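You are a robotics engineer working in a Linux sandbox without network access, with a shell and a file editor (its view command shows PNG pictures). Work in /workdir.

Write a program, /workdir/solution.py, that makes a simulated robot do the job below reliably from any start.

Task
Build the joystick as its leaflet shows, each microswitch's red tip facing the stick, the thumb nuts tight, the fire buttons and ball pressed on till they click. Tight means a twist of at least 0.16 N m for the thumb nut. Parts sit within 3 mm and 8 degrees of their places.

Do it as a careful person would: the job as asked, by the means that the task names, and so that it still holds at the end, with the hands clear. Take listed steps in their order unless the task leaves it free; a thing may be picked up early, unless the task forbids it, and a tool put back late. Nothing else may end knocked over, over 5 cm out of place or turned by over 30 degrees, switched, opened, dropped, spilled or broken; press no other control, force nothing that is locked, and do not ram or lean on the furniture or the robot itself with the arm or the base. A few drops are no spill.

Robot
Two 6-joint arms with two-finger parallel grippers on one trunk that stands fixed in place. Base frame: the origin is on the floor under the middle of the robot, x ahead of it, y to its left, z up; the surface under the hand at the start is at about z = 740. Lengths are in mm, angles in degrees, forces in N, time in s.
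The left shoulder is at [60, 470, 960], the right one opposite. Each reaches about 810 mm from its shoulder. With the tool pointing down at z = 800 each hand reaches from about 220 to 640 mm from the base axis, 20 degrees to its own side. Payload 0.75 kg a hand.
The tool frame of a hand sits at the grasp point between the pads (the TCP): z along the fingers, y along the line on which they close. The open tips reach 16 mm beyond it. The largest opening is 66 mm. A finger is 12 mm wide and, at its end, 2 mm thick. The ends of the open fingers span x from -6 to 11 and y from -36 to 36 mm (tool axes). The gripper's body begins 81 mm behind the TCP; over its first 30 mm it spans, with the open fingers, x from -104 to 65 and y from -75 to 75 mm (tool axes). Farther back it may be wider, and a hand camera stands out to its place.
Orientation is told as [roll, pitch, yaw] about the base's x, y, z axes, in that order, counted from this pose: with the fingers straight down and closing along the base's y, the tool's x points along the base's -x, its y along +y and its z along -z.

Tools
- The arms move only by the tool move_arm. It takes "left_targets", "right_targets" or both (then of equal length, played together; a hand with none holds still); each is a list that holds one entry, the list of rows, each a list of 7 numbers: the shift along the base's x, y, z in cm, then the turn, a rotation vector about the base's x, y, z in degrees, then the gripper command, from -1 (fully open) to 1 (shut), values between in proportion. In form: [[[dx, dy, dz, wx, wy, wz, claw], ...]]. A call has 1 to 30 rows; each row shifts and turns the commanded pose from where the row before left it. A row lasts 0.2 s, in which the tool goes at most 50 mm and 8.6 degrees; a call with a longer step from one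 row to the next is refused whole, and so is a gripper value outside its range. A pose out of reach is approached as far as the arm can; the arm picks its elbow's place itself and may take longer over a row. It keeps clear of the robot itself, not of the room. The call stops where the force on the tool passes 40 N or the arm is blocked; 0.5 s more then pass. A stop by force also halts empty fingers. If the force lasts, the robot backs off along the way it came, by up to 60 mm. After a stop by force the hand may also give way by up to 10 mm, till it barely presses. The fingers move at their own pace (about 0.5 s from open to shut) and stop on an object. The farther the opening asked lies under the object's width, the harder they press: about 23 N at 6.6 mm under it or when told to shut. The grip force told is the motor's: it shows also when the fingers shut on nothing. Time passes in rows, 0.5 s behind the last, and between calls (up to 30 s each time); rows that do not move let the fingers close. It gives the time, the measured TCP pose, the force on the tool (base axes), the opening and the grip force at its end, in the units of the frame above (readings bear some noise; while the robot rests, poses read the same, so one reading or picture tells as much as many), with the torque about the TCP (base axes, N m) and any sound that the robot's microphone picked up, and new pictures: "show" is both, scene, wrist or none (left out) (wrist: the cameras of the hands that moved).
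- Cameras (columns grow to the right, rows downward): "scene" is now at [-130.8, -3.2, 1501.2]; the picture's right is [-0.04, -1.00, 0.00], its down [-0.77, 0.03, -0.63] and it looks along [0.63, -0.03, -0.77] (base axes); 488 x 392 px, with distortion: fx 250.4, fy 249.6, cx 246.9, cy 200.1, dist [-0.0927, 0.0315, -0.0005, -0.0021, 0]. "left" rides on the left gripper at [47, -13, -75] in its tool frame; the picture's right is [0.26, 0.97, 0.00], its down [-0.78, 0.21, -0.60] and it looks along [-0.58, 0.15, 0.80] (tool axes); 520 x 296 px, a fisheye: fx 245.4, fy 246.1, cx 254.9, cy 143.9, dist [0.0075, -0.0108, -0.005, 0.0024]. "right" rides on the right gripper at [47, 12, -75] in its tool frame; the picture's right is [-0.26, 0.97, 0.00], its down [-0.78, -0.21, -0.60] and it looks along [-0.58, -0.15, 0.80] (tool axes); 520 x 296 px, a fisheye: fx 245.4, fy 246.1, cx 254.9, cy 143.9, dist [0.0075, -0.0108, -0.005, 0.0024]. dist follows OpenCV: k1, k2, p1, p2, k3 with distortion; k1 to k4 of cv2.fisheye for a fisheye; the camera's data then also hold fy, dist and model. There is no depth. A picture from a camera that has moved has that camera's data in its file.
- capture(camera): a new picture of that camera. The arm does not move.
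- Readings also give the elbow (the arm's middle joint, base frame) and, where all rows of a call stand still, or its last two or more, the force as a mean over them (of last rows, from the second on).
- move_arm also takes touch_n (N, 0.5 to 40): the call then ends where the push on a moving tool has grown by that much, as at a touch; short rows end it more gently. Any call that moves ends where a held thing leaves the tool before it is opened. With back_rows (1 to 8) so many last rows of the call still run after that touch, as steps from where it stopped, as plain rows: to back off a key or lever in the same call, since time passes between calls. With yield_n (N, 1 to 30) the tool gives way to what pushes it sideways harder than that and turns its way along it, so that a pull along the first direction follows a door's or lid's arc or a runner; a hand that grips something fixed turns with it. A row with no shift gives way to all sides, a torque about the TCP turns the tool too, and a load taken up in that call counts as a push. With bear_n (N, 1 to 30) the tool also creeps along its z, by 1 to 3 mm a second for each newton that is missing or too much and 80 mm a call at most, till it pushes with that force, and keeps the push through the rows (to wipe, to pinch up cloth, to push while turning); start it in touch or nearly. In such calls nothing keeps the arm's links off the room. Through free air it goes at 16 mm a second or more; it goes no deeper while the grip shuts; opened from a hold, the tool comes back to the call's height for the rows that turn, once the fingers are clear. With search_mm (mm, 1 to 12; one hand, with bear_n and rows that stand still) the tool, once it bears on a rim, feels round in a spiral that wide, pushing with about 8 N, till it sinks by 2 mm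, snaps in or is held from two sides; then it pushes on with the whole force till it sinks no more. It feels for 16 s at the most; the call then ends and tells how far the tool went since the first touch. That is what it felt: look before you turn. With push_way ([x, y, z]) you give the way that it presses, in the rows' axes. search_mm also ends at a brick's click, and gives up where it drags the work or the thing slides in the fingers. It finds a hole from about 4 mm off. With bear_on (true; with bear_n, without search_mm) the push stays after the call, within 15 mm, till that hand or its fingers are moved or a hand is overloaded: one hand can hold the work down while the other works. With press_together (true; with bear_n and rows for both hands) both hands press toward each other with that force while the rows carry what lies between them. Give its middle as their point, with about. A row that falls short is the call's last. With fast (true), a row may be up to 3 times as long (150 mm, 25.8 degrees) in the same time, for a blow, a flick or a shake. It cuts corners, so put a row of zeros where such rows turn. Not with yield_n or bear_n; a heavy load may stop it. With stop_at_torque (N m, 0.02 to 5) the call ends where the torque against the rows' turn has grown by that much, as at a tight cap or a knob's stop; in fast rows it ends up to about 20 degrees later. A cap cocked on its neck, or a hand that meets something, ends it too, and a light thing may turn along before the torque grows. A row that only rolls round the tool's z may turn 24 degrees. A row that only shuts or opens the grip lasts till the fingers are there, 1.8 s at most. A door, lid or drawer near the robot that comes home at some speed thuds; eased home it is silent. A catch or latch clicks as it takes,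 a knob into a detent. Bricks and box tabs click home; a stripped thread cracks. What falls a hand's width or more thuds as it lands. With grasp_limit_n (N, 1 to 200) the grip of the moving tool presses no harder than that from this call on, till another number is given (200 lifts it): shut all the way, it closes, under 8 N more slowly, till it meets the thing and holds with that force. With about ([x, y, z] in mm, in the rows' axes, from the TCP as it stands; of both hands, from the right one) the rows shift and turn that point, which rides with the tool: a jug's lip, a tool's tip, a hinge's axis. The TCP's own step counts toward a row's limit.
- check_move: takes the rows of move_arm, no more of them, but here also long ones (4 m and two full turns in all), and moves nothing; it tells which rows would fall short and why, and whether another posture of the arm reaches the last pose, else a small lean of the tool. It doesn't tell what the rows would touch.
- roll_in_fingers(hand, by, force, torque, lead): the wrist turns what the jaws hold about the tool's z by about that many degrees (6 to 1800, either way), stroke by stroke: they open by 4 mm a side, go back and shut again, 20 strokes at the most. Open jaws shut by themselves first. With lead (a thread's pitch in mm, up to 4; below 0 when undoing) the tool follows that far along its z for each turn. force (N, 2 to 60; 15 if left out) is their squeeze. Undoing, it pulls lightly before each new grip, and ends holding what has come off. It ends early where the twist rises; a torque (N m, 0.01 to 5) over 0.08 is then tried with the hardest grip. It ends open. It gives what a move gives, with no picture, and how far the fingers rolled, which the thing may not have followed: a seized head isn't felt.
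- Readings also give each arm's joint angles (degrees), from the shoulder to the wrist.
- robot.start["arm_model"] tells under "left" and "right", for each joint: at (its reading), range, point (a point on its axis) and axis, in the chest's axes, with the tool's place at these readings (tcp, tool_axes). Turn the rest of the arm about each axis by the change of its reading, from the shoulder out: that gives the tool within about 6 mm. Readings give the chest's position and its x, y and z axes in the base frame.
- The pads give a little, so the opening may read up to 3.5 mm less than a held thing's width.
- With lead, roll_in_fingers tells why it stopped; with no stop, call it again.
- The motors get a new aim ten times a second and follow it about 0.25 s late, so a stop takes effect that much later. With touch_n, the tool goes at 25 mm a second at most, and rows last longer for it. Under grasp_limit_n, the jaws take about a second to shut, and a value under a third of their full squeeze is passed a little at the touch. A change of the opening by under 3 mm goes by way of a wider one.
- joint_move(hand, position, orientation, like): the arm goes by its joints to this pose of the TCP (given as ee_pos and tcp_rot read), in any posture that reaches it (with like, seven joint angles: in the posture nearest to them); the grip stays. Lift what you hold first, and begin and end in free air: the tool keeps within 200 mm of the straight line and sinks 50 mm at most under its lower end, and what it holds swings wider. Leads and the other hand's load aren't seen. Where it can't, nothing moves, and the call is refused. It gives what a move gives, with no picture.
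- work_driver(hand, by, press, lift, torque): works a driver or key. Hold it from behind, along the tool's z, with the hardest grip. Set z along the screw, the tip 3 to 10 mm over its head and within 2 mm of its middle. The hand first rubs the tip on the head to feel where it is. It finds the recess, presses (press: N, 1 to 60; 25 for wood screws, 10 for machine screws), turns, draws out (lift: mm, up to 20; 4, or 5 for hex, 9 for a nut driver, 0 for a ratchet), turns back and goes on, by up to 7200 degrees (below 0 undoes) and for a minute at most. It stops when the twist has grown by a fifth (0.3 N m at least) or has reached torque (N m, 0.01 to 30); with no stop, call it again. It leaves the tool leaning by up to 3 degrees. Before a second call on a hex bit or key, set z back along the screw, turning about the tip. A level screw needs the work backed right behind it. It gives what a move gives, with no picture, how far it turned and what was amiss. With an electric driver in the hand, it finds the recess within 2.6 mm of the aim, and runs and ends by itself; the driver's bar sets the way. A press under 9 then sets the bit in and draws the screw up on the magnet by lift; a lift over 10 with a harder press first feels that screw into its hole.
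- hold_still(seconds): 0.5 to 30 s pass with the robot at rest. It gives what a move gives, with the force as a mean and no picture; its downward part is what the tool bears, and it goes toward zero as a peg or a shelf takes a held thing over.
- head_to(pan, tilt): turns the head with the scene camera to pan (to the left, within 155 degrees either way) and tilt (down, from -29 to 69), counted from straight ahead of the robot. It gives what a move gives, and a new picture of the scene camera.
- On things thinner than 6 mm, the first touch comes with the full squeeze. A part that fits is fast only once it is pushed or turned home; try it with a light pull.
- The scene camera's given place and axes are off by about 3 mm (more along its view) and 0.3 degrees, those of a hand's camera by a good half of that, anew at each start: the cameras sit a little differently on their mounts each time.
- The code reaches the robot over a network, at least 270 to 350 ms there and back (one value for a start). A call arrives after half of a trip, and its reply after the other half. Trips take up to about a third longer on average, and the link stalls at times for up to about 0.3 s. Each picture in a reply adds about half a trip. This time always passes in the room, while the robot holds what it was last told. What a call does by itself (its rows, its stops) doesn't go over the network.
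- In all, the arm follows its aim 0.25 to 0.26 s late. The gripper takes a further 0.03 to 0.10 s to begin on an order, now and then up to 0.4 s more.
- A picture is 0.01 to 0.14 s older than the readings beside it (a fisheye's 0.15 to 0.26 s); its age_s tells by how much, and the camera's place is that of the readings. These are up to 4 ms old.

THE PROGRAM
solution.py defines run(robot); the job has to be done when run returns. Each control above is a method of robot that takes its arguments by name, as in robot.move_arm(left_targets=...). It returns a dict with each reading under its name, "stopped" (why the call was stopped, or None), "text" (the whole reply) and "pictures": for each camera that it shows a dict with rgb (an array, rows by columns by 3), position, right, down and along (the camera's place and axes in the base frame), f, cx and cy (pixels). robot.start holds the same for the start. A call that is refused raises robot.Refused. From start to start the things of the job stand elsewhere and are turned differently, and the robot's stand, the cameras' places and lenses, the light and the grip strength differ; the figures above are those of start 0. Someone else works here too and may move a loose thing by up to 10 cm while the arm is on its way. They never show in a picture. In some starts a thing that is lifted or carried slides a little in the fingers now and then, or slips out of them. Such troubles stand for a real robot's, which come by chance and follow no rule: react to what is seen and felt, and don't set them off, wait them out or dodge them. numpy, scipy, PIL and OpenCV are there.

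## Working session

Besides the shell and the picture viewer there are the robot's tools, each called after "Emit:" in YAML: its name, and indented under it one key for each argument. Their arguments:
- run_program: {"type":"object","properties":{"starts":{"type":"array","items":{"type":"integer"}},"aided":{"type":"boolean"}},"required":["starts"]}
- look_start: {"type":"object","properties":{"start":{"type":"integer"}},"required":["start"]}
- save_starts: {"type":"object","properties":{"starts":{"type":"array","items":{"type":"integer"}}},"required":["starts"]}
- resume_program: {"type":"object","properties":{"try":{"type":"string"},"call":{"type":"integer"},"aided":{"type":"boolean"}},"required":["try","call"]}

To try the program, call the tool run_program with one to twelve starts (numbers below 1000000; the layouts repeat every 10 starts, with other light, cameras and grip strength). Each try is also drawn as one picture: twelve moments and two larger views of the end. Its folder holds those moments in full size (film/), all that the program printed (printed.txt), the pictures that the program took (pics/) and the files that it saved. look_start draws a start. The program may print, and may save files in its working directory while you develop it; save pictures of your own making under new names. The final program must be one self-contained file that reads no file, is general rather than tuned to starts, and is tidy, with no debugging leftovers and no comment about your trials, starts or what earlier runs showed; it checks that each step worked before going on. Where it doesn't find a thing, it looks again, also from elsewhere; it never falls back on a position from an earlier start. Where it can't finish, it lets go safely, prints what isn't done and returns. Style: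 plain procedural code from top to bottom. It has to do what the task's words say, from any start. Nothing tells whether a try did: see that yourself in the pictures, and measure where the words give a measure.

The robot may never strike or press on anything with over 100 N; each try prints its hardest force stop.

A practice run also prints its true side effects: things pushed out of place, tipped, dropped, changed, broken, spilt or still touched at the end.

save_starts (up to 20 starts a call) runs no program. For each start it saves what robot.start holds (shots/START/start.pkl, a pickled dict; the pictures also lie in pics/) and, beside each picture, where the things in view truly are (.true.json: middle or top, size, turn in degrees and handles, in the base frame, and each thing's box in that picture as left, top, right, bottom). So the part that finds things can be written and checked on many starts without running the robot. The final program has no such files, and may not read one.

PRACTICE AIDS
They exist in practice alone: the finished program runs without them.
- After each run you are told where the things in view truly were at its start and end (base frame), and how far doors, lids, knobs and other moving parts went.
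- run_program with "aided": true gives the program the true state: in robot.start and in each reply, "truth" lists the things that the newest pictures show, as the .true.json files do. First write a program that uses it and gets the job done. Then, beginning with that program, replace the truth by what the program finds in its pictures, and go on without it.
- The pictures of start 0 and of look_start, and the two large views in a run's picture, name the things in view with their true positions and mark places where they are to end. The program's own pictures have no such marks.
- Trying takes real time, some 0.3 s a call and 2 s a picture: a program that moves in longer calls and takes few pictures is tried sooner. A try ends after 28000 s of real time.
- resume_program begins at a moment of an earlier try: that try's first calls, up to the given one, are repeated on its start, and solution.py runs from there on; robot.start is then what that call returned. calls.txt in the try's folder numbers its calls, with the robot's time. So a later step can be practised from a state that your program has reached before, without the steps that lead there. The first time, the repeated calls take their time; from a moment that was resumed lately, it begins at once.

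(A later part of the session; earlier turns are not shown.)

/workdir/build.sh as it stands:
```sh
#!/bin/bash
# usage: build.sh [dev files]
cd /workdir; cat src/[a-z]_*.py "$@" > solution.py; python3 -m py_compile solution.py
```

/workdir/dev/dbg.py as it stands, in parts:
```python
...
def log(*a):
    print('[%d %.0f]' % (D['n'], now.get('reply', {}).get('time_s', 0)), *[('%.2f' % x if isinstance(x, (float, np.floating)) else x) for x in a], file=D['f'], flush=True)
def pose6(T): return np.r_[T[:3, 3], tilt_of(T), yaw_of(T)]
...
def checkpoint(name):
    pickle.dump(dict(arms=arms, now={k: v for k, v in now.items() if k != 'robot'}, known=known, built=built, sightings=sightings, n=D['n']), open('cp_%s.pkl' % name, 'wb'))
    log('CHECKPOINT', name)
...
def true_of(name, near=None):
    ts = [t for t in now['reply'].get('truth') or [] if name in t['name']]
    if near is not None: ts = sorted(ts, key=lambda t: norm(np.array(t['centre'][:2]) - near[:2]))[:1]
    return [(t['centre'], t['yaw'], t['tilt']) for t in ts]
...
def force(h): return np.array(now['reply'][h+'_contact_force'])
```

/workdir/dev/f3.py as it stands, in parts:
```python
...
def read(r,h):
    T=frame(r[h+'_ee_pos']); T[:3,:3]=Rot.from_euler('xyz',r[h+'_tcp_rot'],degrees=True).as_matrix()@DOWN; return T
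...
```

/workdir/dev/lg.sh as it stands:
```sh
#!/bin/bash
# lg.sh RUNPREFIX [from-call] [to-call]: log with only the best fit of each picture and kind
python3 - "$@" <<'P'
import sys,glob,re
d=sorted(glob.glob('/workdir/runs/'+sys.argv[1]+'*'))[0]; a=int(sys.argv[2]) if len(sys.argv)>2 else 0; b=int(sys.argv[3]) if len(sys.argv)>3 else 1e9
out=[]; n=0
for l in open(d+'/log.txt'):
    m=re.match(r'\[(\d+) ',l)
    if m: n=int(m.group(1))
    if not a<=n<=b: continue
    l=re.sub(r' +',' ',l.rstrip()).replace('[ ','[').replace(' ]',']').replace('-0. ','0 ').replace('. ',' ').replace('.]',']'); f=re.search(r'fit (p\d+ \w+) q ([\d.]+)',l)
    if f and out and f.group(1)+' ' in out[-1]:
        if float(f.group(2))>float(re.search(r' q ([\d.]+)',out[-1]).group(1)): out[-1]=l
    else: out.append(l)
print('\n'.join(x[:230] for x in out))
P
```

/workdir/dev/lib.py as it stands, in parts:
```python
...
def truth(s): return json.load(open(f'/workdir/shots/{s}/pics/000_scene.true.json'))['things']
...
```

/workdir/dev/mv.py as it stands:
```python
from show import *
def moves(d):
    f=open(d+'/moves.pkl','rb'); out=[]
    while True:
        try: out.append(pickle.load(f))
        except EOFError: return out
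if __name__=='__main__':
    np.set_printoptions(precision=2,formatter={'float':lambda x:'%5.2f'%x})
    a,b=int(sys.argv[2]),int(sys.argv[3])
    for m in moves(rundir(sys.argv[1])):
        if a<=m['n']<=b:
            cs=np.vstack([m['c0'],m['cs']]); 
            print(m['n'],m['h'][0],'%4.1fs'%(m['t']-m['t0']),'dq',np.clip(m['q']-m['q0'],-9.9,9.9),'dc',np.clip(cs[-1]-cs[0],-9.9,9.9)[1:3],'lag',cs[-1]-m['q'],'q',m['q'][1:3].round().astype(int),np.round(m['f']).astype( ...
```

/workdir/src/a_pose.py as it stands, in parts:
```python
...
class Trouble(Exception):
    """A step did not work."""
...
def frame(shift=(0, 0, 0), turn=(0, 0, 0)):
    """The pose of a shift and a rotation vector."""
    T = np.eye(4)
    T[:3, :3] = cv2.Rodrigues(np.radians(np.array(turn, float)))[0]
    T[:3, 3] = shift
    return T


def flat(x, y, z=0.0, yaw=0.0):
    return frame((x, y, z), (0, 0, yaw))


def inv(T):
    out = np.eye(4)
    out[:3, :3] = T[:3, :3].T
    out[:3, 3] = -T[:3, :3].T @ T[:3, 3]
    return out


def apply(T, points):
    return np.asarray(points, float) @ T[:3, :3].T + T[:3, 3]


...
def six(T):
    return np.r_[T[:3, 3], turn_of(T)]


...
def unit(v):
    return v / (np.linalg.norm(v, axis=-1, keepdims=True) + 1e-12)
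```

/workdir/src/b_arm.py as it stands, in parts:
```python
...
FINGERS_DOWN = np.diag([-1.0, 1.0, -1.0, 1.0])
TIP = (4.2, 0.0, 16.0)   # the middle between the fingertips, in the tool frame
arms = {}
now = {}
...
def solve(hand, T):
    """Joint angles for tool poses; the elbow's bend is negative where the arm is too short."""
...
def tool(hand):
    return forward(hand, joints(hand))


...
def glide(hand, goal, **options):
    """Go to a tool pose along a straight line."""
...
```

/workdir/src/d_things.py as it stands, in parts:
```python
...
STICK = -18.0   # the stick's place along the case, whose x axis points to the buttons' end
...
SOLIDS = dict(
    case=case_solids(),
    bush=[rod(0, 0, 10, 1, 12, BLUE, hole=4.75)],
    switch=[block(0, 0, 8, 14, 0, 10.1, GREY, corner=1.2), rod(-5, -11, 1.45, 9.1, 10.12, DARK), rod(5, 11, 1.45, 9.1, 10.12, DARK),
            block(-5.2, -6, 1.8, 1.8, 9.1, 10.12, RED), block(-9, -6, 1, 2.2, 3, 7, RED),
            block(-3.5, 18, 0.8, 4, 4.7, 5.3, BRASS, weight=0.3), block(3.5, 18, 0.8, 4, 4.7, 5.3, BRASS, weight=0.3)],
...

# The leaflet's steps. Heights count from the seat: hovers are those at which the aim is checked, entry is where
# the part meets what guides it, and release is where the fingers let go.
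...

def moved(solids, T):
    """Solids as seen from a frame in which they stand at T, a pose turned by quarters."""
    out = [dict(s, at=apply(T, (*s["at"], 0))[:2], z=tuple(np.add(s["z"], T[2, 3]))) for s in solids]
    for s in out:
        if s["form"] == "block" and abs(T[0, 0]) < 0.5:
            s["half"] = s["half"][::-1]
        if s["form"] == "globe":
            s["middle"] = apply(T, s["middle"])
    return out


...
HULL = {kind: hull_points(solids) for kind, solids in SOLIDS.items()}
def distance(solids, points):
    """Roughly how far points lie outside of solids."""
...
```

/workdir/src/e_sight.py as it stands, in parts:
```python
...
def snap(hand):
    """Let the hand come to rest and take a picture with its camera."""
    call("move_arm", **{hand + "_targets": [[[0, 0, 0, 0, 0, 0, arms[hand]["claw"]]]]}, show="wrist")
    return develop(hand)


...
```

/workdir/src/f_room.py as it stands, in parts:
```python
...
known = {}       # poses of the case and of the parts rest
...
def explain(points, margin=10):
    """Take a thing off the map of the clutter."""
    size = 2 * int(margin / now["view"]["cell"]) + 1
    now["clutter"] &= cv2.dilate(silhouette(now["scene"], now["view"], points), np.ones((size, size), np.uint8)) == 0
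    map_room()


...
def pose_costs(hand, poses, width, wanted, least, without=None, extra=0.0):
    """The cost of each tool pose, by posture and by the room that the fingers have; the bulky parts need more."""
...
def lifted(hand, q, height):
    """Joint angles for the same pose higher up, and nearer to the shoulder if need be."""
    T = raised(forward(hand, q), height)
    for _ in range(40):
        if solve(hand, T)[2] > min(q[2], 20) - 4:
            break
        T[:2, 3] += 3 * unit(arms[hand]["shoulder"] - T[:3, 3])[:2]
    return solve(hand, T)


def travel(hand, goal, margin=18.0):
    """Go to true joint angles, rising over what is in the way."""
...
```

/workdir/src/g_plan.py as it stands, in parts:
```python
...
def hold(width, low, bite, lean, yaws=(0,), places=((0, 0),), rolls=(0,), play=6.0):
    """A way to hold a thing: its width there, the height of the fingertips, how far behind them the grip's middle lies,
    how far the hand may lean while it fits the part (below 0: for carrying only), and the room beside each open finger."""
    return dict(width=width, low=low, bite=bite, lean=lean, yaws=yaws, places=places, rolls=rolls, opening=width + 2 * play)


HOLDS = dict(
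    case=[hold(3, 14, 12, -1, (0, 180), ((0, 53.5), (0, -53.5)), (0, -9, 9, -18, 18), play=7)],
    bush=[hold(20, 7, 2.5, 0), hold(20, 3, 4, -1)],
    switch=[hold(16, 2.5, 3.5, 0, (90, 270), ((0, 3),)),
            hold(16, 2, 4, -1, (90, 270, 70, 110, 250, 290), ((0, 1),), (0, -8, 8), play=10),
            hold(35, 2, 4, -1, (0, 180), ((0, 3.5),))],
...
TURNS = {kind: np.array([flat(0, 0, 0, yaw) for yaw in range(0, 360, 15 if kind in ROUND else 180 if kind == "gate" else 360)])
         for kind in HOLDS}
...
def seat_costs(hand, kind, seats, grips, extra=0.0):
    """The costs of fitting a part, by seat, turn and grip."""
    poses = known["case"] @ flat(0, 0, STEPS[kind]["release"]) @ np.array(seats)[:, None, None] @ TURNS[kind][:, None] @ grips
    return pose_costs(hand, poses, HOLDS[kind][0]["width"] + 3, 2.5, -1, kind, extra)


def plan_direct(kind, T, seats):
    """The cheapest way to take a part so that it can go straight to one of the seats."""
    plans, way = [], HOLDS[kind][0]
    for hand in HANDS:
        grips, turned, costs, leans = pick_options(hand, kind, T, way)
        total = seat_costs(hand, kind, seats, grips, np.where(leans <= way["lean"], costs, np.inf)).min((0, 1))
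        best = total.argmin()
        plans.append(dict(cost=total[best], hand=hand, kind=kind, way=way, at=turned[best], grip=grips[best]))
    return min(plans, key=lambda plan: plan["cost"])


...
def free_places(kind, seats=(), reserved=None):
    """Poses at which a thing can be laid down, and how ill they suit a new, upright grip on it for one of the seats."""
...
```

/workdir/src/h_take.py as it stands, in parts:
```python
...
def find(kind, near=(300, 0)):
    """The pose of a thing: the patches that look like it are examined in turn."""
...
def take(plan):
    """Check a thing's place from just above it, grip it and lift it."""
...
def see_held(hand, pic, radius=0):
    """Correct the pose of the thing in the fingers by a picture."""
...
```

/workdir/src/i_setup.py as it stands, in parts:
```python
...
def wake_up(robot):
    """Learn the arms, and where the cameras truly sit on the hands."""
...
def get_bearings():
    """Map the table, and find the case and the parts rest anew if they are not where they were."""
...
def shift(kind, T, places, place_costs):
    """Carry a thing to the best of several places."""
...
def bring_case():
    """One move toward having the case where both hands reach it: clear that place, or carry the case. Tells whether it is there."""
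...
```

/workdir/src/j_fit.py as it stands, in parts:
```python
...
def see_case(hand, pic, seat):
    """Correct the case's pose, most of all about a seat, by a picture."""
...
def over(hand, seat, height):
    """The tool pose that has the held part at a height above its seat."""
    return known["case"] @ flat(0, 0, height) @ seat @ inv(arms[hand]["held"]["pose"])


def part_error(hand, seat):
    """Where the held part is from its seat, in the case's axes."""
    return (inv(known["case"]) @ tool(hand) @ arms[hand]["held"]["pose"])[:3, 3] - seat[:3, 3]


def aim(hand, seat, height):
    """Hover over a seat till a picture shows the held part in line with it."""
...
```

```bash
cd /workdir; cat > dev/errs.py <<'E'
import sys,glob,re,numpy as np
np.set_printoptions(precision=2,suppress=True,linewidth=200)
E={}
for d in glob.glob('/workdir/runs/'+sys.argv[1]+'*'):
    for l in open(d+'/log.txt'):
        m=re.search(r'E (\w+) \[(.*)\]',l)
        if m: E.setdefault(m.group(1),[]).append([float(x) for x in m.group(2).split()])
        elif 'settle' not in l: print(l.rstrip()[:200])
for k,v in E.items():
    v=np.array(v); r=np.hypot(v[:,0],v[:,1]); print(k,len(v),'xy pct',np.percentile(r,[25,50,75,90,100]),'z mean %.2f sd %.2f max %.1f'%(v[:,2].mean(),v[:,2].std(),np.abs(v[:,2]).max()),'rot',np.sqrt((v[:,3:]**2).mean(0)))
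E
python3 dev/errs.py 014; cd dev; python3 mv.py 014_start3 40 75
```

```text
[121 286] [11.   4.4 -0.4 -0.3  1.4  0.1  1.2  0.3  0.1  0.2  0.2  0.2  0.1 -0.1  0.2 -0.2  0.1]
[245 593] [ 8.6  5.8 -0.   0.1  0.5  0.1  1.3  0.3  0.1  0.1  0.1  0.  -0.1 -0.2 -0.1  0.1 -0. ]
[125 310] [10.5  4.7 -0.4 -0.5  2.8  0.2  1.2  0.4  0.1  0.2  0.2 -0.  -0.6 -0.2 -0.2  0.3 -0.1]
[253 626] [11.7  3.6 -0.2  0.9  1.7  0.1  1.2  0.4  0.1  0.2  0.1 -0.3 -0.1 -0.   0.1 -0.2 -0.2]
long 56 xy pct [0.84 1.23 2.   2.61 4.34] z mean 0.80 sd 2.03 max 7.7 rot [0.27 0.28 0.2 ]
down 56 xy pct [0.51 0.81 1.13 1.68 2.66] z mean -0.19 sd 1.07 max 2.9 rot [0.2  0.17 0.18]
settled 56 xy pct [0.22 0.42 0.87 1.25 2.69] z mean -0.02 sd 0.64 max 1.5 rot [0.24 0.24 0.16]
ins 56 xy pct [0.72 1.03 1.3  1.52 2.12] z mean -0.29 sd 1.56 max 5.4 rot [0.26 0.19 0.18]
ins2 56 xy pct [0.5  0.82 1.14 1.55 3.05] z mean -0.06 sd 1.08 max 2.9 rot [0.23 0.16 0.12]
up 56 xy pct [0.67 0.98 1.26 1.6  2.91] z mean -0.52 sd 1.27 max 2.5 rot [0.28 0.18 0.19]
40 l  2.0s dq [-0.09  1.82  0.62  0.16 -2.26 -0.45] dc [ 1.28  0.70] lag [-0.31 -0.20 -0.12  0.28  0.20 -0.64] q [-61  95] [ 3 -2  4]
41 l  1.5s dq [ 0.02 -0.25  0.09 -0.01  0.45 -0.02] dc [-2.24 -0.42] lag [-0.16 -2.17 -0.63  0.16  0.36 -0.43] q [-61  95] [ 1 -2 -7]
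42 l  1.2s dq [-0.00  0.01 -0.09 -0.03 -0.34 -0.03] dc [ 1.06  0.09] lag [-0.14 -1.12 -0.45  0.05  0.16 -0.18] q [-61  95] [ 0 -1 -2]
43 l  1.2s dq [-0.05 -0.00  0.09  0.11  0.40 -0.05] dc [ 0.01 -0.09] lag [-0.10 -1.11 -0.63 -0.09  0.33 -0.05] q [-61  95] [-1  1 -4]
44 l  1.2s dq [ 0.03 -0.05 -0.00 -0.20 -0.33  0.40] dc [-0.00  0.09] lag [-0.18 -1.06 -0.53  0.17  0.10 -0.51] q [-61  95] [0 0 1]
45 l  3.4s dq [-0.08  0.81  0.34  0.44 -1.07 -1.07] dc [ 1.54  0.75] lag [-0.08 -0.33 -0.12  0.05  0.37 -0.09] q [-60  96] [ 1 -1  4]
46 l  1.6s dq [-0.01  0.18  0.35 -0.12 -0.65  0.48] dc [ 0.21  0.25] lag [ 0.08 -0.30 -0.23 -0.07  0.53 -0.03] q [-60  96] [-1  0  4]
47 l  2.7s dq [-0.05 -1.25 -0.64 -0.02  1.89 -0.00] dc [-3.33 -1.45] lag [ 0.18 -2.39 -1.04 -0.19  0.80  0.24] q [-61  95] [ 0  1 -7]
48 l  6.6s dq [-9.90  9.90 -9.90 -8.27  9.90  9.90] dc [ 9.90 -9.90] lag [-0.02 -0.64  0.16 -0.28 -0.03  0.19] q [-35  47] [ 2 -4  4]
49 l  2.0s dq [ 0.14  0.32  1.91 -0.08 -2.17  0.25] dc [ 0.67  1.29] lag [ 0.29 -0.21 -0.58 -0.34  0.35  0.00] q [-35  49] [ 1 -3  5]
50 l  1.4s dq [-0.02  0.48 -0.25 -0.19  0.02 -0.18] dc [ 0.15 -0.24] lag [ 0.15 -0.56 -0.55  0.00 -0.21 -0.31] q [-35  48] [-5 10  2]
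51 l  1.2s dq [ 0.02 -0.08  0.14  0.28 -0.37 -0.25] dc [-1.03 -0.25] lag [ 0.11 -1.50 -0.94 -0.11  0.10 -0.12] q [-35  49] [-1  1 -1]
52 l  3.8s dq [ 0.13  0.22  0.23 -0.30 -0.85  0.21] dc [ 1.38  0.60] lag [ 0.19 -0.34 -0.57 -0.16  0.61  0.19] q [-35  49] [ 2 -4  5]
53 l  2.0s dq [-0.03  0.51 -0.01  0.05  0.08  0.25] dc [ 0.32  0.22] lag [-0.12 -0.53 -0.34  0.04  0.43 -0.03] q [-34  49] [-2  7  1]
54 l  3.1s dq [-0.01 -0.20 -1.33  0.12  1.70  0.26] dc [-2.90 -1.56] lag [-0.14 -3.22 -0.57 -0.04  0.34 -0.72] q [-34  48] [ 1  0 -6]
56 l  8.2s dq [ 5.95 -4.17  5.78  7.40 -9.49 -9.90] dc [-1.14  5.57] lag [ 0.02 -0.18 -0.82 -0.01  0.33 -0.36] q [-38  53] [ 1 -4  5]
57 l  1.9s dq [-0.31  1.07  0.31  0.24 -1.30 -0.65] dc [ 1.04  0.25] lag [-0.09 -0.28 -0.70 -0.16  0.22  0.06] q [-37  54] [0 4 2]
58 l  1.2s dq [-0.05  0.26 -0.08 -0.07 -0.25  0.54] dc [ 0.20 -0.28] lag [ 0.03 -0.35 -0.88  0.28  0.24 -0.17] q [-37  54] [-6 10  1]
59 l  1.2s dq [ 0.01  0.01 -0.06  0.35  0.22 -0.37] dc [-1.13 -0.08] lag [-0.02 -1.48 -0.91  0.24  0.49 -0.40] q [-37  53] [-3  8 -3]
60 l  4.0s dq [ 0.05  0.69 -0.16 -0.01 -0.34  0.09] dc [ 1.36  0.73] lag [ 0.27 -0.81 -0.01 -0.41 -0.22  0.12] q [-36  53] [-2  2  4]
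61 l  5.6s dq [ 0.17 -0.15  0.91 -0.66 -1.34  0.15] dc [-2.27  0.66] lag [ 0.19 -2.90 -0.28  0.06  0.30 -0.02] q [-37  54] [ 10 -18  -2]
62 l  2.1s dq [-0.01 -0.64 -0.54 -0.03  1.45  0.35] dc [-0.70 -1.48] lag [-0.11 -2.96 -1.22  0.36  0.83 -0.19] q [-37  54] [-2  3 -7]
64 l  8.9s dq [-6.26 -5.12  6.21 -7.17  6.34  9.90] dc [-2.73  7.24] lag [-0.12 -0.57 -0.18 -0.10  0.51 -0.35] q [-42  60] [ 3 -4  4]
65 l  1.8s dq [-0.02  0.74  0.78 -0.10 -1.12 -0.69] dc [ 0.62  0.94] lag [ 0.03 -0.69 -0.01 -0.08  0.21 -0.24] q [-42  61] [ 2 -4  5]
66 l  1.2s dq [ 0.01  0.08  0.04  0.05 -0.65  0.20] dc [ 0.25 -0.44] lag [ 0.02 -0.53 -0.47 -0.02  0.77  0.11] q [-41  61] [ 0 -4  4]
67 l  1.2s dq [-0.04  0.13  0.15  0.04  0.08  0.14] dc [ 0.04  0.04] lag [ 0.07 -0.63 -0.59 -0.21  1.25  0.11] q [-41  61] [ 2 -4  4]
68 l  1.2s dq [ 0.01  0.01  0.02 -0.00  0.64  0.21] dc [-2.39  0.15] lag [ 0.02 -3.03 -0.45 -0.16  0.63 -0.13] q [-41  61] [ 1 -3 -6]
69 l  1.2s dq [ 0.01 -0.09  0.02 -0.28 -0.29  0.00] dc [-0.07  0.02] lag [ 0.02 -3.01 -0.45  0.09  0.32 -0.53] q [-41  61] [  5 -11  -4]
70 l  5.9s dq [ 0.03 -0.01  0.88  0.29 -1.18  0.03] dc [ 2.50  0.80] lag [ 0.01 -0.50 -0.53  0.06  0.64 -0.60] q [-41  62] [ 2 -4  5]
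71 l  2.0s dq [-0.02  0.40 -0.22  0.05 -0.27 -0.44] dc [ 0.38 -0.78] lag [ 0.03 -0.52 -1.10 -0.24  0.51 -0.23] q [-41  62] [-5 13  1]
72 l  2.9s dq [-0.04 -0.50 -0.77 -0.15  1.54  0.12] dc [-3.00 -0.70] lag [ 0.07 -3.02 -1.02 -0.16  0.74  0.12] q [-42  61] [-1  2 -7]
73 l  5.6s dq [ 9.90 -9.90  9.90 -6.85 -9.90 -9.90] dc [-9.90  9.90] lag [ 0.48 -0.46  0.29 -0.58 -0.05  0.50] q [-68 103] [ 2 -3  5]
74 l  1.9s dq [ 0.49  0.87  1.33 -0.66 -2.20  1.33] dc [ 0.78  1.20] lag [ 0.24 -0.56  0.11 -0.38  0.10 -0.20] q [-67 104] [ 1 -2  5]
75 l  1.2s dq [ 0.05  0.26  0.11 -0.48 -0.22  0.01] dc [ 0.21 -0.37] lag [ 0.14 -0.59 -0.36 -0.32  0.11 -0.44] q [-67 104] [-3  2  2]
```

```bash
cd /workdir; dev/lg.sh 013_start3 90 110; ls runs/013_start3/dbg | tail -8
```

```text
[90 247] settle [-0.8 -0.2 0.2] -> [-0.8 -0.2 0.2] 0
[92 252] taken, width 18.50 force [-2.5, 2.1, -7.1]
[92 252] SEAT 0 6 2.63
[94 260] fit p32 bush q 0.58 [282.4 -11.9 767.9 5 -0] moved [-0.5 -0.3 -0.3 -0.5 1.8 0]
[94 260] fit p32 several q 0.80 [282 -30.8 740 0.1 -90] moved [-0.2 0.1 0 -0.1 -0.1 0.1]
[94 260] aimed [-0.9 0.3 22.4] [4.8 0.1 23.6 0 178.2 0.8]
[94 260] CHECKPOINT hover_bush1
[95 263] near [-0.2 -1.4 7] [9.3 -19.7 -5.5]
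[98 267] settle [-1.4 0.2 0.8] -> [-0.3 -0.4 -0] 3
[98 267] settled [0.4 -0.3 6.2] [3 -7.3 -1.4]
[99 271] down [0.6 0 6] [-6.8 11.8 12.1]
[101 289] CALL move_arm {'bear_n': 8, 'search_mm': 3} stopped: None | the left tool went since the first touch: [-1.8, -1.8, -2.9]
[101 289] searched [2.7 -1.2 3] [7.3 -10.1 13.9]
[106 305] fit p35 several q 0.20 [282.6 -29.3 739.9 0.5 -90.3] moved [-1.5 0.6 -0.1 0.4 -0.2 -0.3]
[106 305] Traceback (most recent call last):
 File "solution.py", line 1326, in run
 while seats: try_insert(kind, seats); checkpoint('%s%d' % (kind, len(seats)))
 ~~~~~~~~~~^^^^^^^^^^^^^
 File "solution.py", line 1315, in try_insert
 pic = snap(hand); see_case(hand, pic, seat)
 ~~~~~~~~^^^^^^^^^^^^^^^^^
 File "solution.py", line 1203, in see_case
 raise Trouble("the case is not where it was")
<run_path>.Trouble: the case is not where it was

p028.pkl
p029.pkl
p030.pkl
p031.pkl
p032.pkl
p033.pkl
p034.pkl
p035.pkl
```

```bash
cd /workdir/dev; python3 show.py 013_start3 32 33 34 35 -raw -s 1.6 -c 2
```

```text
(no output)
```

View /workdir/tmp/a.png

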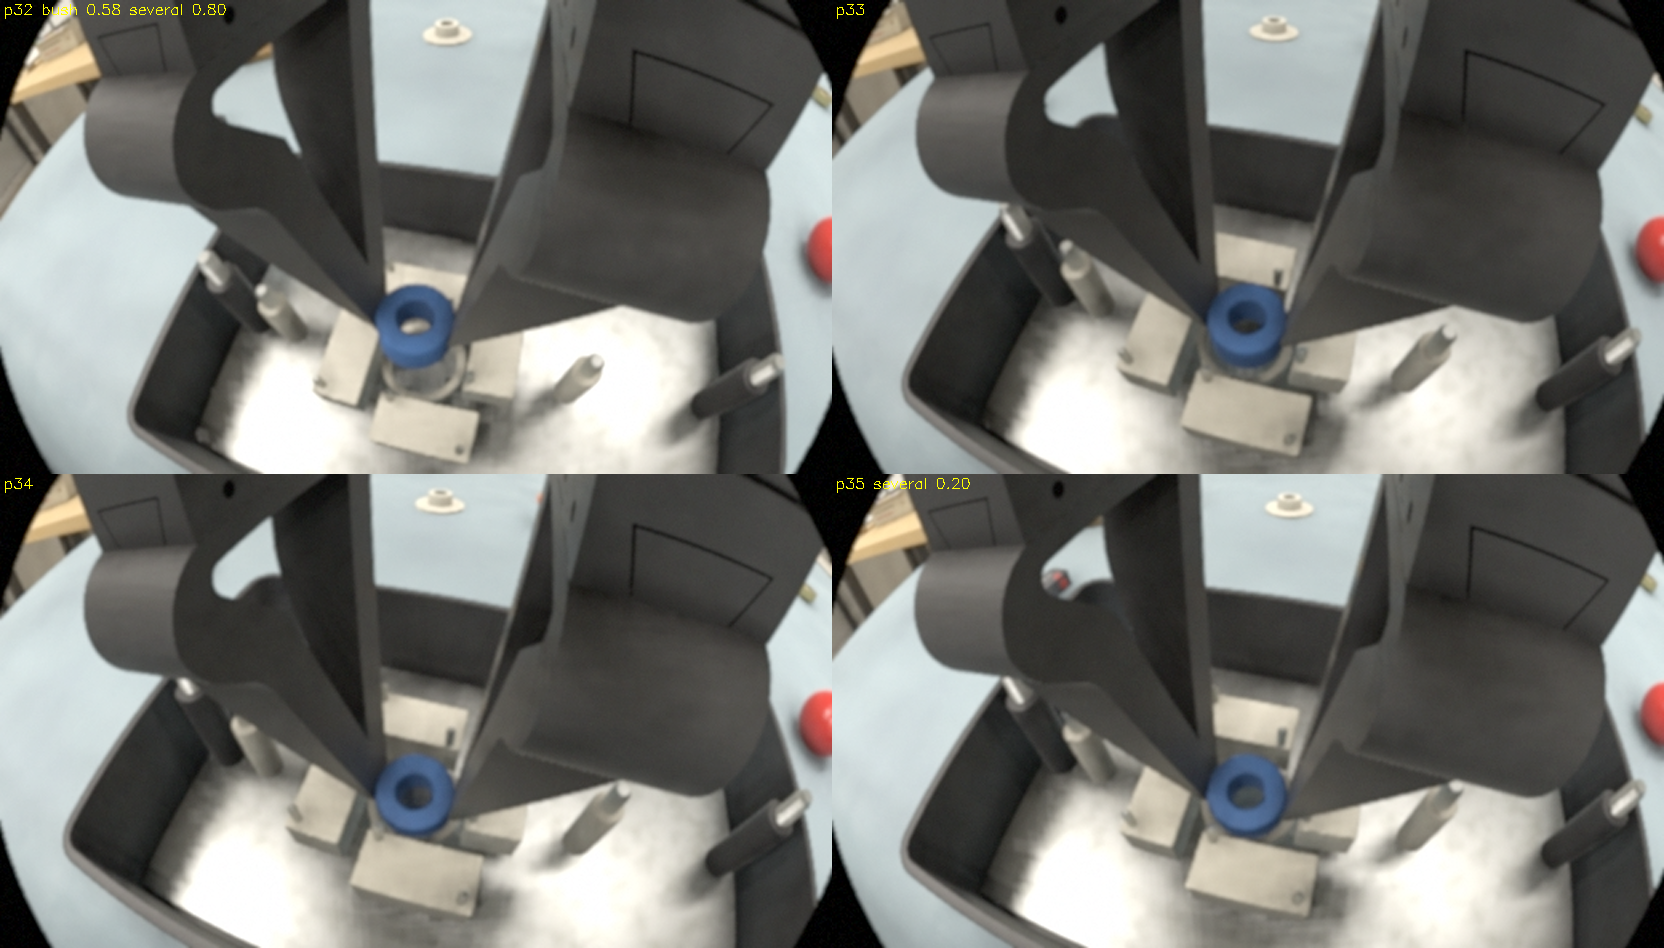

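```bash
cd /workdir/dev; python3 - <<'E'
from lib import *
for s in (0,3):
  for t in truth(s): print({k:v for k,v in t.items() if k in('name','size','centre','top')})
  break
def dense(width):
    blade = [(x, y, 16 - d) for d in np.arange(0,30,.7) for x in np.linspace(-1.1 - 0.3 * d, 9 + 0.2 * d, 20) for y in np.linspace(0, 2 + 0.43 * d,6)]
    return np.vstack([(np.array(blade) + (0, width / 2, 0)) * (1, side, 1) for side in (-1, 1)])
for tipz in (17.5,16,15,14,12.5):
  row=[]
  for yaw in range(0,90,5):
    G=flat(STICK,0,tipz,yaw)@FINGERS_DOWN@frame(-np.array(TIP))
    row.append(distance(SOLIDS['case'],apply(G,dense(21.6))).min())
  print(tipz,np.round(row,1))
E
```

```text
{'name': 'joystick case', 'centre': [365.0, 152.0, 765.0], 'size': [184.0, 110.0, 51.0]}
{'name': 'centring bush', 'centre': [506.0, 42.0, 746.0], 'size': [20.0, 20.0, 12.0]}
{'name': 'microswitch', 'centre': [373.0, -44.0, 745.0], 'size': [18.0, 36.0, 10.0]}
{'name': 'microswitch', 'centre': [449.0, 321.0, 745.0], 'size': [18.0, 36.0, 10.0]}
{'name': 'microswitch', 'centre': [587.0, 475.0, 745.0], 'size': [18.0, 36.0, 10.0]}
{'name': 'microswitch', 'centre': [633.0, 53.0, 745.0], 'size': [18.0, 36.0, 10.0]}
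{'name': 'stick shaft', 'centre': [671.0, 302.0, 788.0], 'size': [18.0, 18.0, 80.0]}
{'name': 'gate plate', 'centre': [632.0, 294.0, 761.0], 'size': [108.0, 30.0, 6.0]}
{'name': 'joystick cover', 'centre': [618.0, -105.0, 747.0], 'size': [184.0, 110.0, 14.0]}
{'name': 'dust washer', 'centre': [436.0, -190.0, 745.0], 'size': [36.0, 36.0, 11.0]}
{'name': 'thumb nut', 'centre': [536.0, 89.0, 747.0], 'size': [24.0, 24.0, 15.0]}
{'name': 'fire button', 'centre': [675.0, 188.0, 754.0], 'size': [29.0, 29.0, 29.0]}
{'name': 'thumb nut', 'centre': [451.0, -60.0, 747.0], 'size': [24.0, 24.0, 15.0]}
{'name': 'fire button', 'centre': [583.0, 193.0, 754.0], 'size': [29.0, 29.0, 29.0]}
{'name': 'ball top', 'centre': [351.0, -150.0, 756.0], 'size': [35.0, 35.0, 32.0]}
{'name': 'parts rest', 'centre': [649.0, 298.0, 749.0], 'size': [124.0, 80.0, 19.0]}
17.5 [-0.2 -0.6 -0.1  0.4  0.4  0.4  0.4  0.4  0.6 -0.2 -0.6 -0.1 -0.1  0.2  0.3  0.3  0.1 -0.1]
16 [-0.8 -0.9 -0.5 -0.2 -0.3 -0.3 -0.2  0.   0.3 -0.6 -0.9 -0.7 -0.4 -0.3 -0.3 -0.2 -0.2 -0.4]
15 [-1.  -0.9 -0.6 -0.5 -0.7 -0.7 -0.6 -0.4 -0.  -0.9 -0.9 -1.  -0.7 -0.7 -0.7 -0.5 -0.5 -0.7]
14 [-1.  -0.9 -0.7 -0.9 -1.  -1.  -0.9 -0.7 -0.4 -0.9 -0.9 -1.  -1.  -1.  -1.  -0.9 -0.8 -0.9]
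12.5 [-1.  -1.1 -1.1 -1.2 -1.4 -1.4 -1.3 -1.1 -1.1 -0.9 -1.1 -1.1 -1.3 -1.4 -1.4 -1.2 -1.1 -0.9]
```

```bash
cd /workdir; python3 - <<'E'
import re
s=open('src/d_things.py').read()
a=s.index("# The leaflet's steps."); b=s.index('def moved')
s=s[:a]+'''# The leaflet's steps. Turns are those that a part may have on its seat. Heights count from the seat: hovers are those
# at which the aim is checked, entry is where the part meets what guides it, and release is where the fingers let go.
ANY_TURN = range(0, 360, 15)
STEPS = dict(
    bush=dict(seats=[flat(STICK, 0, 5.5, 36)], turns=range(0, 360, 90), hovers=(12,), entry=4.7, release=2.5),
    switch=dict(seats=[flat(STICK, 0, 0, 90 * k) @ flat(20.5, 6, 17.1) for k in range(4)], turns=(0,), hovers=(12,), entry=5.4, release=0.5),
    shaft=dict(seats=[flat(STICK, 0, 6)], turns=ANY_TURN, hovers=(26,), entry=11.5, release=0),
    gate=dict(seats=[flat(STICK, 0, 28)], turns=(0, 180), hovers=(66, 14), entry=7.5, release=2),
    cover=dict(seats=[flat(0, 0, 37)], turns=(0,), hovers=(57, 20), entry=13.5, release=0),
    nut=dict(seats=[flat(-79, 0, 40.5), flat(79, 0, 40.5)], turns=ANY_TURN, hovers=(18,), entry=10, release=0),
    button=dict(seats=[flat(44, -27, 23), flat(44, 27, 23)], turns=ANY_TURN, hovers=(25,), entry=17.5, release=0),
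    washer=dict(seats=[flat(STICK, 0, 50.5)], turns=ANY_TURN, hovers=(43,), entry=35, release=0),
    ball=dict(seats=[flat(STICK, 0, 73.5)], turns=ANY_TURN, hovers=(22,), entry=12, release=0),
)


'''+s[b:]
open('src/d_things.py','w').write(s)
s=open('src/g_plan.py').read()
s=s.replace('bush=[hold(20, 7, 2.5, 0), hold(20, 3, 4, -1)]','bush=[hold(20, 8, 2, 0), hold(20, 3, 4, -1)]')
s=s.replace('''    """The costs of fitting a part, by seat, turn and grip."""
    poses = known["case"] @ flat(0, 0, STEPS[kind]["release"]) @ np.array(seats)[:, None, None] @ TURNS[kind][:, None] @ grips
    return pose_costs(hand, poses, HOLDS[kind][0]["width"] + 3, 2.5, -1, kind, extra)''','''    """The seats with all their turns, and the costs of fitting a part there with each grip."""
    turned = np.array([seat @ flat(0, 0, 0, yaw) for seat in seats for yaw in STEPS[kind]["turns"]])
    poses = known["case"] @ flat(0, 0, STEPS[kind]["release"]) @ turned[:, None] @ grips
    return turned, pose_costs(hand, poses, HOLDS[kind][0]["width"] + 1, 1.5, -2, kind, extra)''')
s=s.replace('''np.where(leans <= way["lean"], costs, np.inf)).min((0, 1))''','''np.where(leans <= way["lean"], costs, np.inf))[1].min(0)''')
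open('src/g_plan.py','w').write(s)
s=open('src/f_room.py').read()
s=s.replace('min(q[2], 20) - 4','min(q[2], 35) - 3')
open('src/f_room.py','w').write(s)
E
cat > dev/x1.py <<'E'
def fetch(kind, seats):
    near = (300, 0)
    for _ in range(4):
        get_bearings()
        T = find(kind, near); explain(apply(T, HULL[kind]))
        plan = plan_direct(kind, T, seats)
        if plan['cost'] < 7: take(plan); return plan['hand']
        near = shift(kind, T, *free_places(kind, seats))['to'][:2, 3]
    raise Trouble('no plan')
def bring(kind, seats):
    hand = fetch(kind, seats); step = STEPS[kind]; held = arms[hand]['held']
    turned, costs = seat_costs(hand, kind, seats, inv(held['pose'])[None]); seat = turned[costs.argmin()]; log('SEAT', pose6(seat), costs.min())
    travel(hand, solve(hand, over(hand, seat, step['hovers'][0])))
    for h in step['hovers']:
        if h != step['hovers'][0]: glide(hand, over(hand, seat, h), pace=.2)
        aim(hand, seat, h); log('aimed', part_error(hand, seat), six(inv(held['pose'])))
    now['hand'], now['seat'] = hand, seat
    checkpoint('hover_%s%d' % (kind, sum(k == kind for k, _ in built)))
    return hand, seat
def pecks(hand, seat, n, radius=1.8, depth=3):
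    held = arms[hand]['held']; step = STEPS[held['kind']]; rng = np.random.default_rng(2)
    for i in range(n):
        off = flat(*(radius*np.sqrt(rng.random())*unit(rng.normal(size=2))))
        glide(hand, off @ over(hand, seat, step['entry']+2.5), pace=.1); e0 = part_error(hand, seat)
        glide(hand, off @ over(hand, seat, step['entry']-depth), pace=.05, free=False); e1 = part_error(hand, seat)
        t = inv(tool(hand))[:3, :3] @ known['case'][:3, :3]
        log('PECK', e0, e1, 'tool axes', (t @ (e1*(1, 1, 0)))[:2], force(hand))
        glide(hand, over(hand, seat, step['hovers'][-1]), pace=.1)
        if i % 3 == 2: pic = snap(hand); see_held(hand, pic); see_case(hand, pic, seat)
def setup(robot):
    wake_up(robot)
    for i in range(5):
        if bring_case(): break
    log('case', pose6(known['case']), true_of('case')); checkpoint('ready')
E
cat > dev/r5.py <<'E'
def run(robot):
    try:
        setup(robot)
        hand, seat = bring('bush', STEPS['bush']['seats'])
        pecks(hand, seat, 24)
    except Exception as e: log(traceback.format_exc())
E
./build.sh dev/dbg.py dev/x1.py dev/r5.py
```

```text
(no output)
```

Emit:
run_program:
  starts: [3,6]
  aided: true

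```text
start 3: the program ran to its end; ended at 467 s after 176 calls; force stops 0; side effects: js bush is still touched; picture: runs/015_start3/film.png
truly, at the start (base frame, mm): joystick case middle [364.0, -24.0, 765.0], turned 123.0 degrees; centring bush middle [587.0, 78.0, 746.0], turned 170.0 degrees; microswitch middle [702.0, 300.0, 745.0], turned 24.0 degrees; microswitch middle [377.0, 155.0, 745.0], turned 82.0 degrees; microswitch middle [401.0, 231.0, 745.0], turned -179.0 degrees; microswitch middle [475.0, 304.0, 745.0], turned 56.0 degrees; stick shaft middle [536.0, 191.0, 788.0], turned -65.0 degrees; gate plate middle [500.0, 174.0, 761.0], turned -65.0 degrees; joystick cover middle [653.0, -160.0, 747.0], turned -88.0 degrees; dust washer middle [519.0, 36.0, 745.0], turned 33.0 degrees; thumb nut middle [578.0, -335.0, 747.0], turned 5.0 degrees; fire button middle [447.0, -415.0, 754.0], turned -102.0 degrees; thumb nut middle [666.0, -326.0, 747.0], turned 146.0 degrees; fire button middle [516.0, -48.0, 754.0], turned 130.0 degrees; ball top middle [362.0, -205.0, 756.0], turned -72.0 degrees; parts rest middle [516.0, 181.0, 749.0], turned -65.0 degrees
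truly, at the end (base frame, mm): joystick case middle [281.0, -25.0, 765.0], turned -90.0 degrees; centring bush middle [281.0, -7.0, 767.0], turned 175.0 degrees; microswitch middle [702.0, 300.0, 745.0], turned 24.0 degrees; microswitch middle [377.0, 155.0, 745.0], turned 82.0 degrees; microswitch middle [401.0, 231.0, 745.0], turned -179.0 degrees; stick shaft middle [536.0, 191.0, 788.0], turned -65.0 degrees; gate plate middle [500.0, 174.0, 761.0], turned -65.0 degrees; joystick cover middle [653.0, -160.0, 747.0], turned -88.0 degrees; thumb nut middle [578.0, -335.0, 747.0], turned 5.0 degrees; fire button middle [447.0, -415.0, 754.0], turned -102.0 degrees; thumb nut middle [666.0, -326.0, 747.0], turned 146.0 degrees; fire button middle [516.0, -48.0, 754.0], turned 130.0 degrees; ball top middle [362.0, -205.0, 756.0], turned -72.0 degrees; eight keycap middle [480.0, -468.0, 746.0], turned -105.0 degrees; plus keycap middle [483.0, -522.0, 746.0], turned -68.0 degrees; five keycap middle [483.0, -577.0, 746.0], turned -65.0 degrees

start 6: the program ran to its end; ended at 107 s after 38 calls; force stops 1, the hardest at 40 N; side effects: js case is still touched; picture: runs/015_start6/film.png
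truly, at the start (base frame, mm): joystick case middle [608.0, -92.0, 765.0], turned 28.0 degrees; centring bush middle [438.0, -89.0, 746.0], turned 87.0 degrees; microswitch middle [561.0, 100.0, 745.0], turned -73.0 degrees; microswitch middle [428.0, 270.0, 745.0], turned -77.0 degrees; microswitch middle [512.0, 156.0, 745.0], turned -124.0 degrees; microswitch middle [367.0, -30.0, 745.0], turned 55.0 degrees; stick shaft middle [667.0, 123.0, 788.0], turned -93.0 degrees; gate plate middle [627.0, 125.0, 761.0], turned -93.0 degrees; joystick cover middle [620.0, -360.0, 747.0], turned 106.0 degrees; dust washer middle [406.0, -277.0, 745.0], turned -160.0 degrees; thumb nut middle [499.0, -315.0, 747.0], turned -80.0 degrees; fire button middle [404.0, -147.0, 754.0], turned 120.0 degrees; thumb nut middle [314.0, -347.0, 747.0], turned -160.0 degrees; fire button middle [495.0, -446.0, 754.0], turned 13.0 degrees; ball top middle [454.0, 34.0, 756.0], turned 158.0 degrees; parts rest middle [645.0, 124.0, 749.0], turned -93.0 degrees
truly, at the end (base frame, mm): joystick case middle [599.0, -101.0, 773.0], turned 32.0 degrees; centring bush middle [438.0, -89.0, 746.0], turned 87.0 degrees; microswitch middle [561.0, 100.0, 745.0], turned -73.0 degrees; microswitch middle [428.0, 270.0, 745.0], turned -77.0 degrees; microswitch middle [512.0, 156.0, 745.0], turned -124.0 degrees; microswitch middle [367.0, -30.0, 745.0], turned 55.0 degrees; stick shaft middle [667.0, 123.0, 788.0], turned -93.0 degrees; gate plate middle [627.0, 125.0, 761.0], turned -93.0 degrees; joystick cover middle [620.0, -360.0, 747.0], turned 106.0 degrees; dust washer middle [406.0, -277.0, 745.0], turned -160.0 degrees; fire button middle [404.0, -147.0, 754.0], turned 120.0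 degrees; thumb nut middle [314.0, -347.0, 747.0], turned -160.0 degrees; fire button middle [495.0, -446.0, 754.0], turned 13.0 degrees; ball top middle [454.0, 34.0, 756.0], turned 158.0 degrees; parts rest middle [645.0, 124.0, 749.0], turned -93.0 degrees; joystick leaflet middle [826.0, -70.0, 873.0], turned -90.0 degrees
```

```bash
cd /workdir; dev/lg.sh 015_start3 80 | cut -c1-150; dev/lg.sh 015_start6 28 | cut -c1-250 | head -20; cd dev; python3 mv.py 015_start6 28 40
```

```text
[83 235] fit p30 bush q 0.71 [453.1 73.9 739.7 0.1 -179.9] moved [-0.1 0.2 -0.3 -0.1 0.1 0.1]
[83 235] TAKE left bush cost 0.2 tilt 0 at [453.1 73.9 740 0 -164.9] q [-46 -24 47 0 67 119]
[86 245] fit p31 bush q 0.55 [453.4 74.1 739.3 0.1 -164.8] moved [-0.1 0.4 -0.7 0 0 0.1]
[88 248] settle [-2 1.2 -0.5] -> [0.6 0 -0.3] 1
[90 251] settle [-0.2 -0.3 -1.5] -> [-0.4 0 -0.1] 1
[92 254] taken, width 18.60 force [7.2, -5.9, -6.7]
[92 254] SEAT [-18 0 5.5 0 36] 0.27
[94 261] fit p32 bush q 0.69 [279.7 -15.3 757.9 0.9 -54.1] moved [0.3 -0.2 -0.2 -0.8 -0.4 0]
[94 261] fit p32 several q 0.75 [281 -30.3 740.1 0.4 -90] moved [-0.2 -0.1 0.1 -0.3 0.2 0.2]
[96 263] fit p33 bush q 0.74 [282.3 -11.7 756.8 1.4 -53.9] moved [-0.2 -0.1 -0.3 -0.8 0.9 0]
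[96 263] fit p33 several q 0.76 [281.2 -30.3 740 0.4 -90] moved [-0.1 0.2 0 -0.3 0.2 -0]
[96 263] aimed [-0.6 1 11.2] [4.3 -0.3 24.5 0 179.5 2.6]
[96 263] CHECKPOINT hover_bush0
[98 267] PECK [-0.4 0.4 6.9] [-0.9 0 5] tool axes [0.7 0.5] [-1.4 3.5 9.1]
[101 276] PECK [-3.1 -0.9 6.6] [0 1 5.5] tool axes [-0.6 0.8] [-9.4 20.7 8.1]
[104 283] PECK [-0.3 0.8 7.1] [0.9 1.2 5.9] tool axes [-1.4 0.5] [-4.6 10.7 7]
[106 287] fit p34 bush q 0.61 [281.3 -14.4 759.4 1.4 -54.1] moved [-0.1 0.4 -0.2 0.2 1.3 0]
[106 287] fit p34 several q 0.74 [281.1 -30 740.3 0.4 -90] moved [-0.3 -0.1 0.3 -0.3 0.2 -0]
[108 293] PECK [-0.2 0 7.9] [1.3 2.4 5.6] tool axes [-2.4 1.2] [-9.3 16.2 8]
[111 301] PECK [-0.8 -1.7 7] [1.3 0.2 5.3] tool axes [-1.1 -0.6] [2.4 -8 8]
[114 309] PECK [2.1 1.9 7.7] [1.4 2 5.1] tool axes [-2.3 0.8] [-5.2 11.4 6.7]
[116 312] fit p35 bush q 0.73 [280.7 -9.1 756.2 1.8 -54] moved [-0.1 -0.1 -0.2 0.6 1 0]
[116 312] fit p35 several q 0.74 [281.1 -30.1 740.2 0.3 -90] moved [0.1 0 0.2 -0.3 0.1 0]
[118 319] PECK [0.4 1 9.5] [0.5 -1 4.7] tool axes [0.1 -1.1] [4.1 -6.6 10.8]
[121 327] PECK [1.4 1.9 8.6] [-0.5 1.2 4.8] tool axes [-0.3 1.2] [-7.7 18.2 7.5]
[124 334] PECK [-1.2 -0.2 6.5] [-0.7 0.2 4.5] tool axes [0.4 0.6] [0.1 -2.8 10.8]
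[126 338] fit p36 bush q 0.77 [281.2 -11.6 758.6 2.3 -54.3] moved [-0.2 0.3 -0.3 0.4 2 0]
[126 338] fit p36 several q 0.76 [280.9 -30.3 740.4 0.3 -90.1] moved [0.1 -0.2 0.4 -0.3 0.1 -0.1]
[128 344] PECK [0.6 -0.9 8.7] [0.2 -1.4 4.3] tool axes [0.7 -1.3] [1.9 -3.7 11.7]
[131 353] PECK [-1.3 0.1 7.4] [-0.5 -0.3 4.4] tool axes [0.6 0] [-6 15.3 5]
[134 361] PECK [-1.3 0.8 7.9] [0.3 1.4 4.4] tool axes [-1.1 1] [-3.1 3.6 10.4]
[136 364] fit p37 bush q 0.68 [281.9 -13 756.9 0.4 -54] moved [0.1 0 -0.2 0.3 0.3 0]
[136 364] fit p37 several q 0.75 [281.2 -30.3 740.3 0.4 -90] moved [0 0.3 0.3 -0.4 0.1 0.1]
[138 369] PECK [-0.6 -0.4 6.2] [3.4 2.9 4.5] tool axes [-4.4 0.3] [-2.1 5.3 4.3]
[141 377] PECK [-1.4 -0.6 7.2] [-1 -0.5 4.1] tool axes [1.1 0.2] [-6.5 14.6 7.7]
[144 386] PECK [0 -0.4 6.8] [1.8 -0.6 4.5] tool axes [-1.1 -1.5] [-7.2 18.3 5.6]
[146 389] fit p38 bush q 0.88 [280 -11.5 756.6 1.4 -54.1] moved [0 0.1 -0.3 0.2 0.5 0]
[146 389] fit p38 several q 0.75 [281 -30.3 740.4 0.4 -90] moved [0 -0.2 0.4 -0.4 0.1 0]
[148 395] PECK [0.4 0.7 9.2] [-1.2 0.1 3.9] tool axes [0.9 0.9] [-1.5 3.9 9.7]
[151 403] PECK [1.2 1.4 7.7] [-0.1 0.4 2.5] tool axes [-0.1 0.4] [2.9 -4 3.9]
[154 412] PECK [-2.6 0.2 7.3] [-0.5 0.2 2.2] tool axes [0.3 0.4] [-5.7 13.1 4.2]
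[156 416] fit p39 bush q 0.77 [281.2 -13.2 758.3 0.8 -53.8] moved [0.1 0.1 -0.3 -0.1 0.4 0]
[156 416] fit p39 several q 0.74 [280.9 -30.2 740.5 0.4 -90] moved [-0.1 0 0.5 -0.4 0.1 0.1]
[158 422] PECK [-1.1 0.6 9.1] [-1.6 0.4 3.2] tool axes [1.1 1.2] [-2.1 5.5 8.6]
[161 430] PECK [3.9 -1 8.8] [2.3 -0.6 6.6] tool axes [-1.5 -1.8] [-1 -1.9 10.4]
[164 438] PECK [-3.2 -1.7 4.7] [0.8 0.3 1.4] tool axes [-0.8 -0.2] [-5.6 17.2 4]
[166 442] fit p40 bush q 0.81 [283.7 -13.7 759.1 0.7 -54] moved [0.2 0 -0.3 -0.2 -0.1 0]
[166 442] fit p40 several q 0.73 [281.4 -30.2 740.5 0.4 -90] moved [0 0.4 0.5 -0.4 0.1 -0]
[168 447] PECK [0.3 1 7.1] [0.3 0.6 1.4] tool axes [-0.6 0.3] [2 -1.1 4.4]
[171 455] PECK [-1.3 -1.7 8.3] [0.1 -1.8 3.2] tool axes [1 -1.6] [-3.8 8.4 5.5]
[174 463] PECK [0.5 0.8 6.4] [0.2 0.7 3.1] tool axes [-0.6 0.4] [2.4 -6.7 12.9]
[176 467] fit p41 bush q 0.86 [281.3 -11.4 757 0.2 -54] moved [0.1 0.1 -0.2 0.2 0 0]
[176 467] fit p41 several q 0.73 [280.2 -28.5 740.3 0.3 -89.8] moved [-1.7 -1.2 0.3 -0.3 0.1 0.1]
[28 83] fit p15 gate q 0.78 [635.8 125.8 758.6 0.1 87.9] moved [0.6 -1.4 0.6 -0.1 -0.1 -0.1]
[28 83] fit p15 several q 0.93 [634.3 125.3 758.3 0.4 -92.2] moved [0.5 -1.5 -0.3 0 -0.5 -0.1]
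[28 83] TAKE right case cost 6.6 tilt 33 at [615.7 -89.1 740 0 28.7] q [38 -16 37 7 37 2] to [275.7 -44.6 740 0 -78]
[31 94] fit p16 case q 0.89 [615.9 -90 741 0.3 28.4] moved [-1.4 0.4 1 -0.1 0.3 -0.3]
[32 96] settle [-0.1 -0.2 -0.4] -> [-0.1 -0.2 -0.4] 0
[35 100] settle [1.3 0.4 2.5] -> [-0.8 0.8 -0] 2
[37 104] taken, width 2.90 force [17.8, 11.8, -8.6]
[37 104] LAY [275.7 -44.6 740 0 -78]
[38 107] CALL move_arm {} stopped: stopped in row 7 (right hand): the force on the tool passed its limit at 40 N (the readings are from after the stop); the commanded pose is now the measured one | stops so far: 1, the hardest at 
[38 107] Traceback (most recent call last):
 File "solution.py", line 1353, in run
 setup(robot)
 ~~~~~^^^^^^^
 File "solution.py", line 1349, in setup
 if bring_case(): break
 ~~~~~~~~~~^^
 File "solution.py", line 1209, in bring_case
 plan = shift("case", known["case"], stations[~blocked], costs[~blocked])
 File "solution.py", line 1187, in shift
 lay_down(plan["hand"], plan["to"])
29 l  5.3s dq [ 9.90 -9.90  9.90 -4.32  9.90  9.90] dc [-9.90  9.90] lag [-0.17 -1.64  0.39 -0.16  0.28  0.06] q [-102  128] [10  0 -2]
30 r  5.0s dq [ 9.90  9.90 -9.90  6.62 -9.90  7.54] dc [ 9.90 -9.90] lag [ 0.09 -0.58 -0.28  0.03 -0.79  0.48] q [-20  37] [-17 -14   3]
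32 r  1.8s dq [ 0.14  0.82  1.02 -0.61 -1.78  0.79] dc [ 0.83  1.64] lag [-0.02 -0.31  0.02  0.35 -0.57  0.04] q [-20  38] [4 4 2]
33 r  2.0s dq [ 0.04  2.52 -0.28  0.02 -2.64 -0.11] dc [ 2.62 -0.92] lag [-0.39 -0.24 -0.60  1.11 -0.30 -1.03] q [-17  38] [-11  -8   4]
34 r  1.2s dq [-0.02  0.07  0.06  0.92  0.21 -0.96] dc [ 0.14  0.34] lag [-0.15 -0.20 -0.17  0.07 -0.11 -0.17] q [-17  38] [-4 -3  3]
35 r  1.2s dq [ 0.01  0.06  0.07 -0.14 -0.08  0.46] dc [ 0.04  0.06] lag [-0.18 -0.22 -0.20 -0.21 -0.43  0.17] q [-17  38] [-5 -4  5]
36 r  1.2s dq [-0.01  0.04  0.03 -0.22 -0.10  0.41] dc [ 0.00  0.00] lag [-0.16 -0.26 -0.22  0.02 -0.35 -0.25] q [-17  38] [2 2 6]
37 r  2.8s dq [-0.09 -1.34  0.15 -0.97  2.49  0.93] dc [-4.67  0.64] lag [-0.08 -3.58  0.27  0.64 -0.51 -0.39] q [-18  38] [18 12 -9]
38 r  2.2s dq [-0.01 -0.36 -1.79 -0.76  6.88  0.81] dc [ 2.61  0.46] lag [30.39 -0.64  2.57 -29.52 46.08 142.36] q [-19  36] [ 5  4 -1]
```

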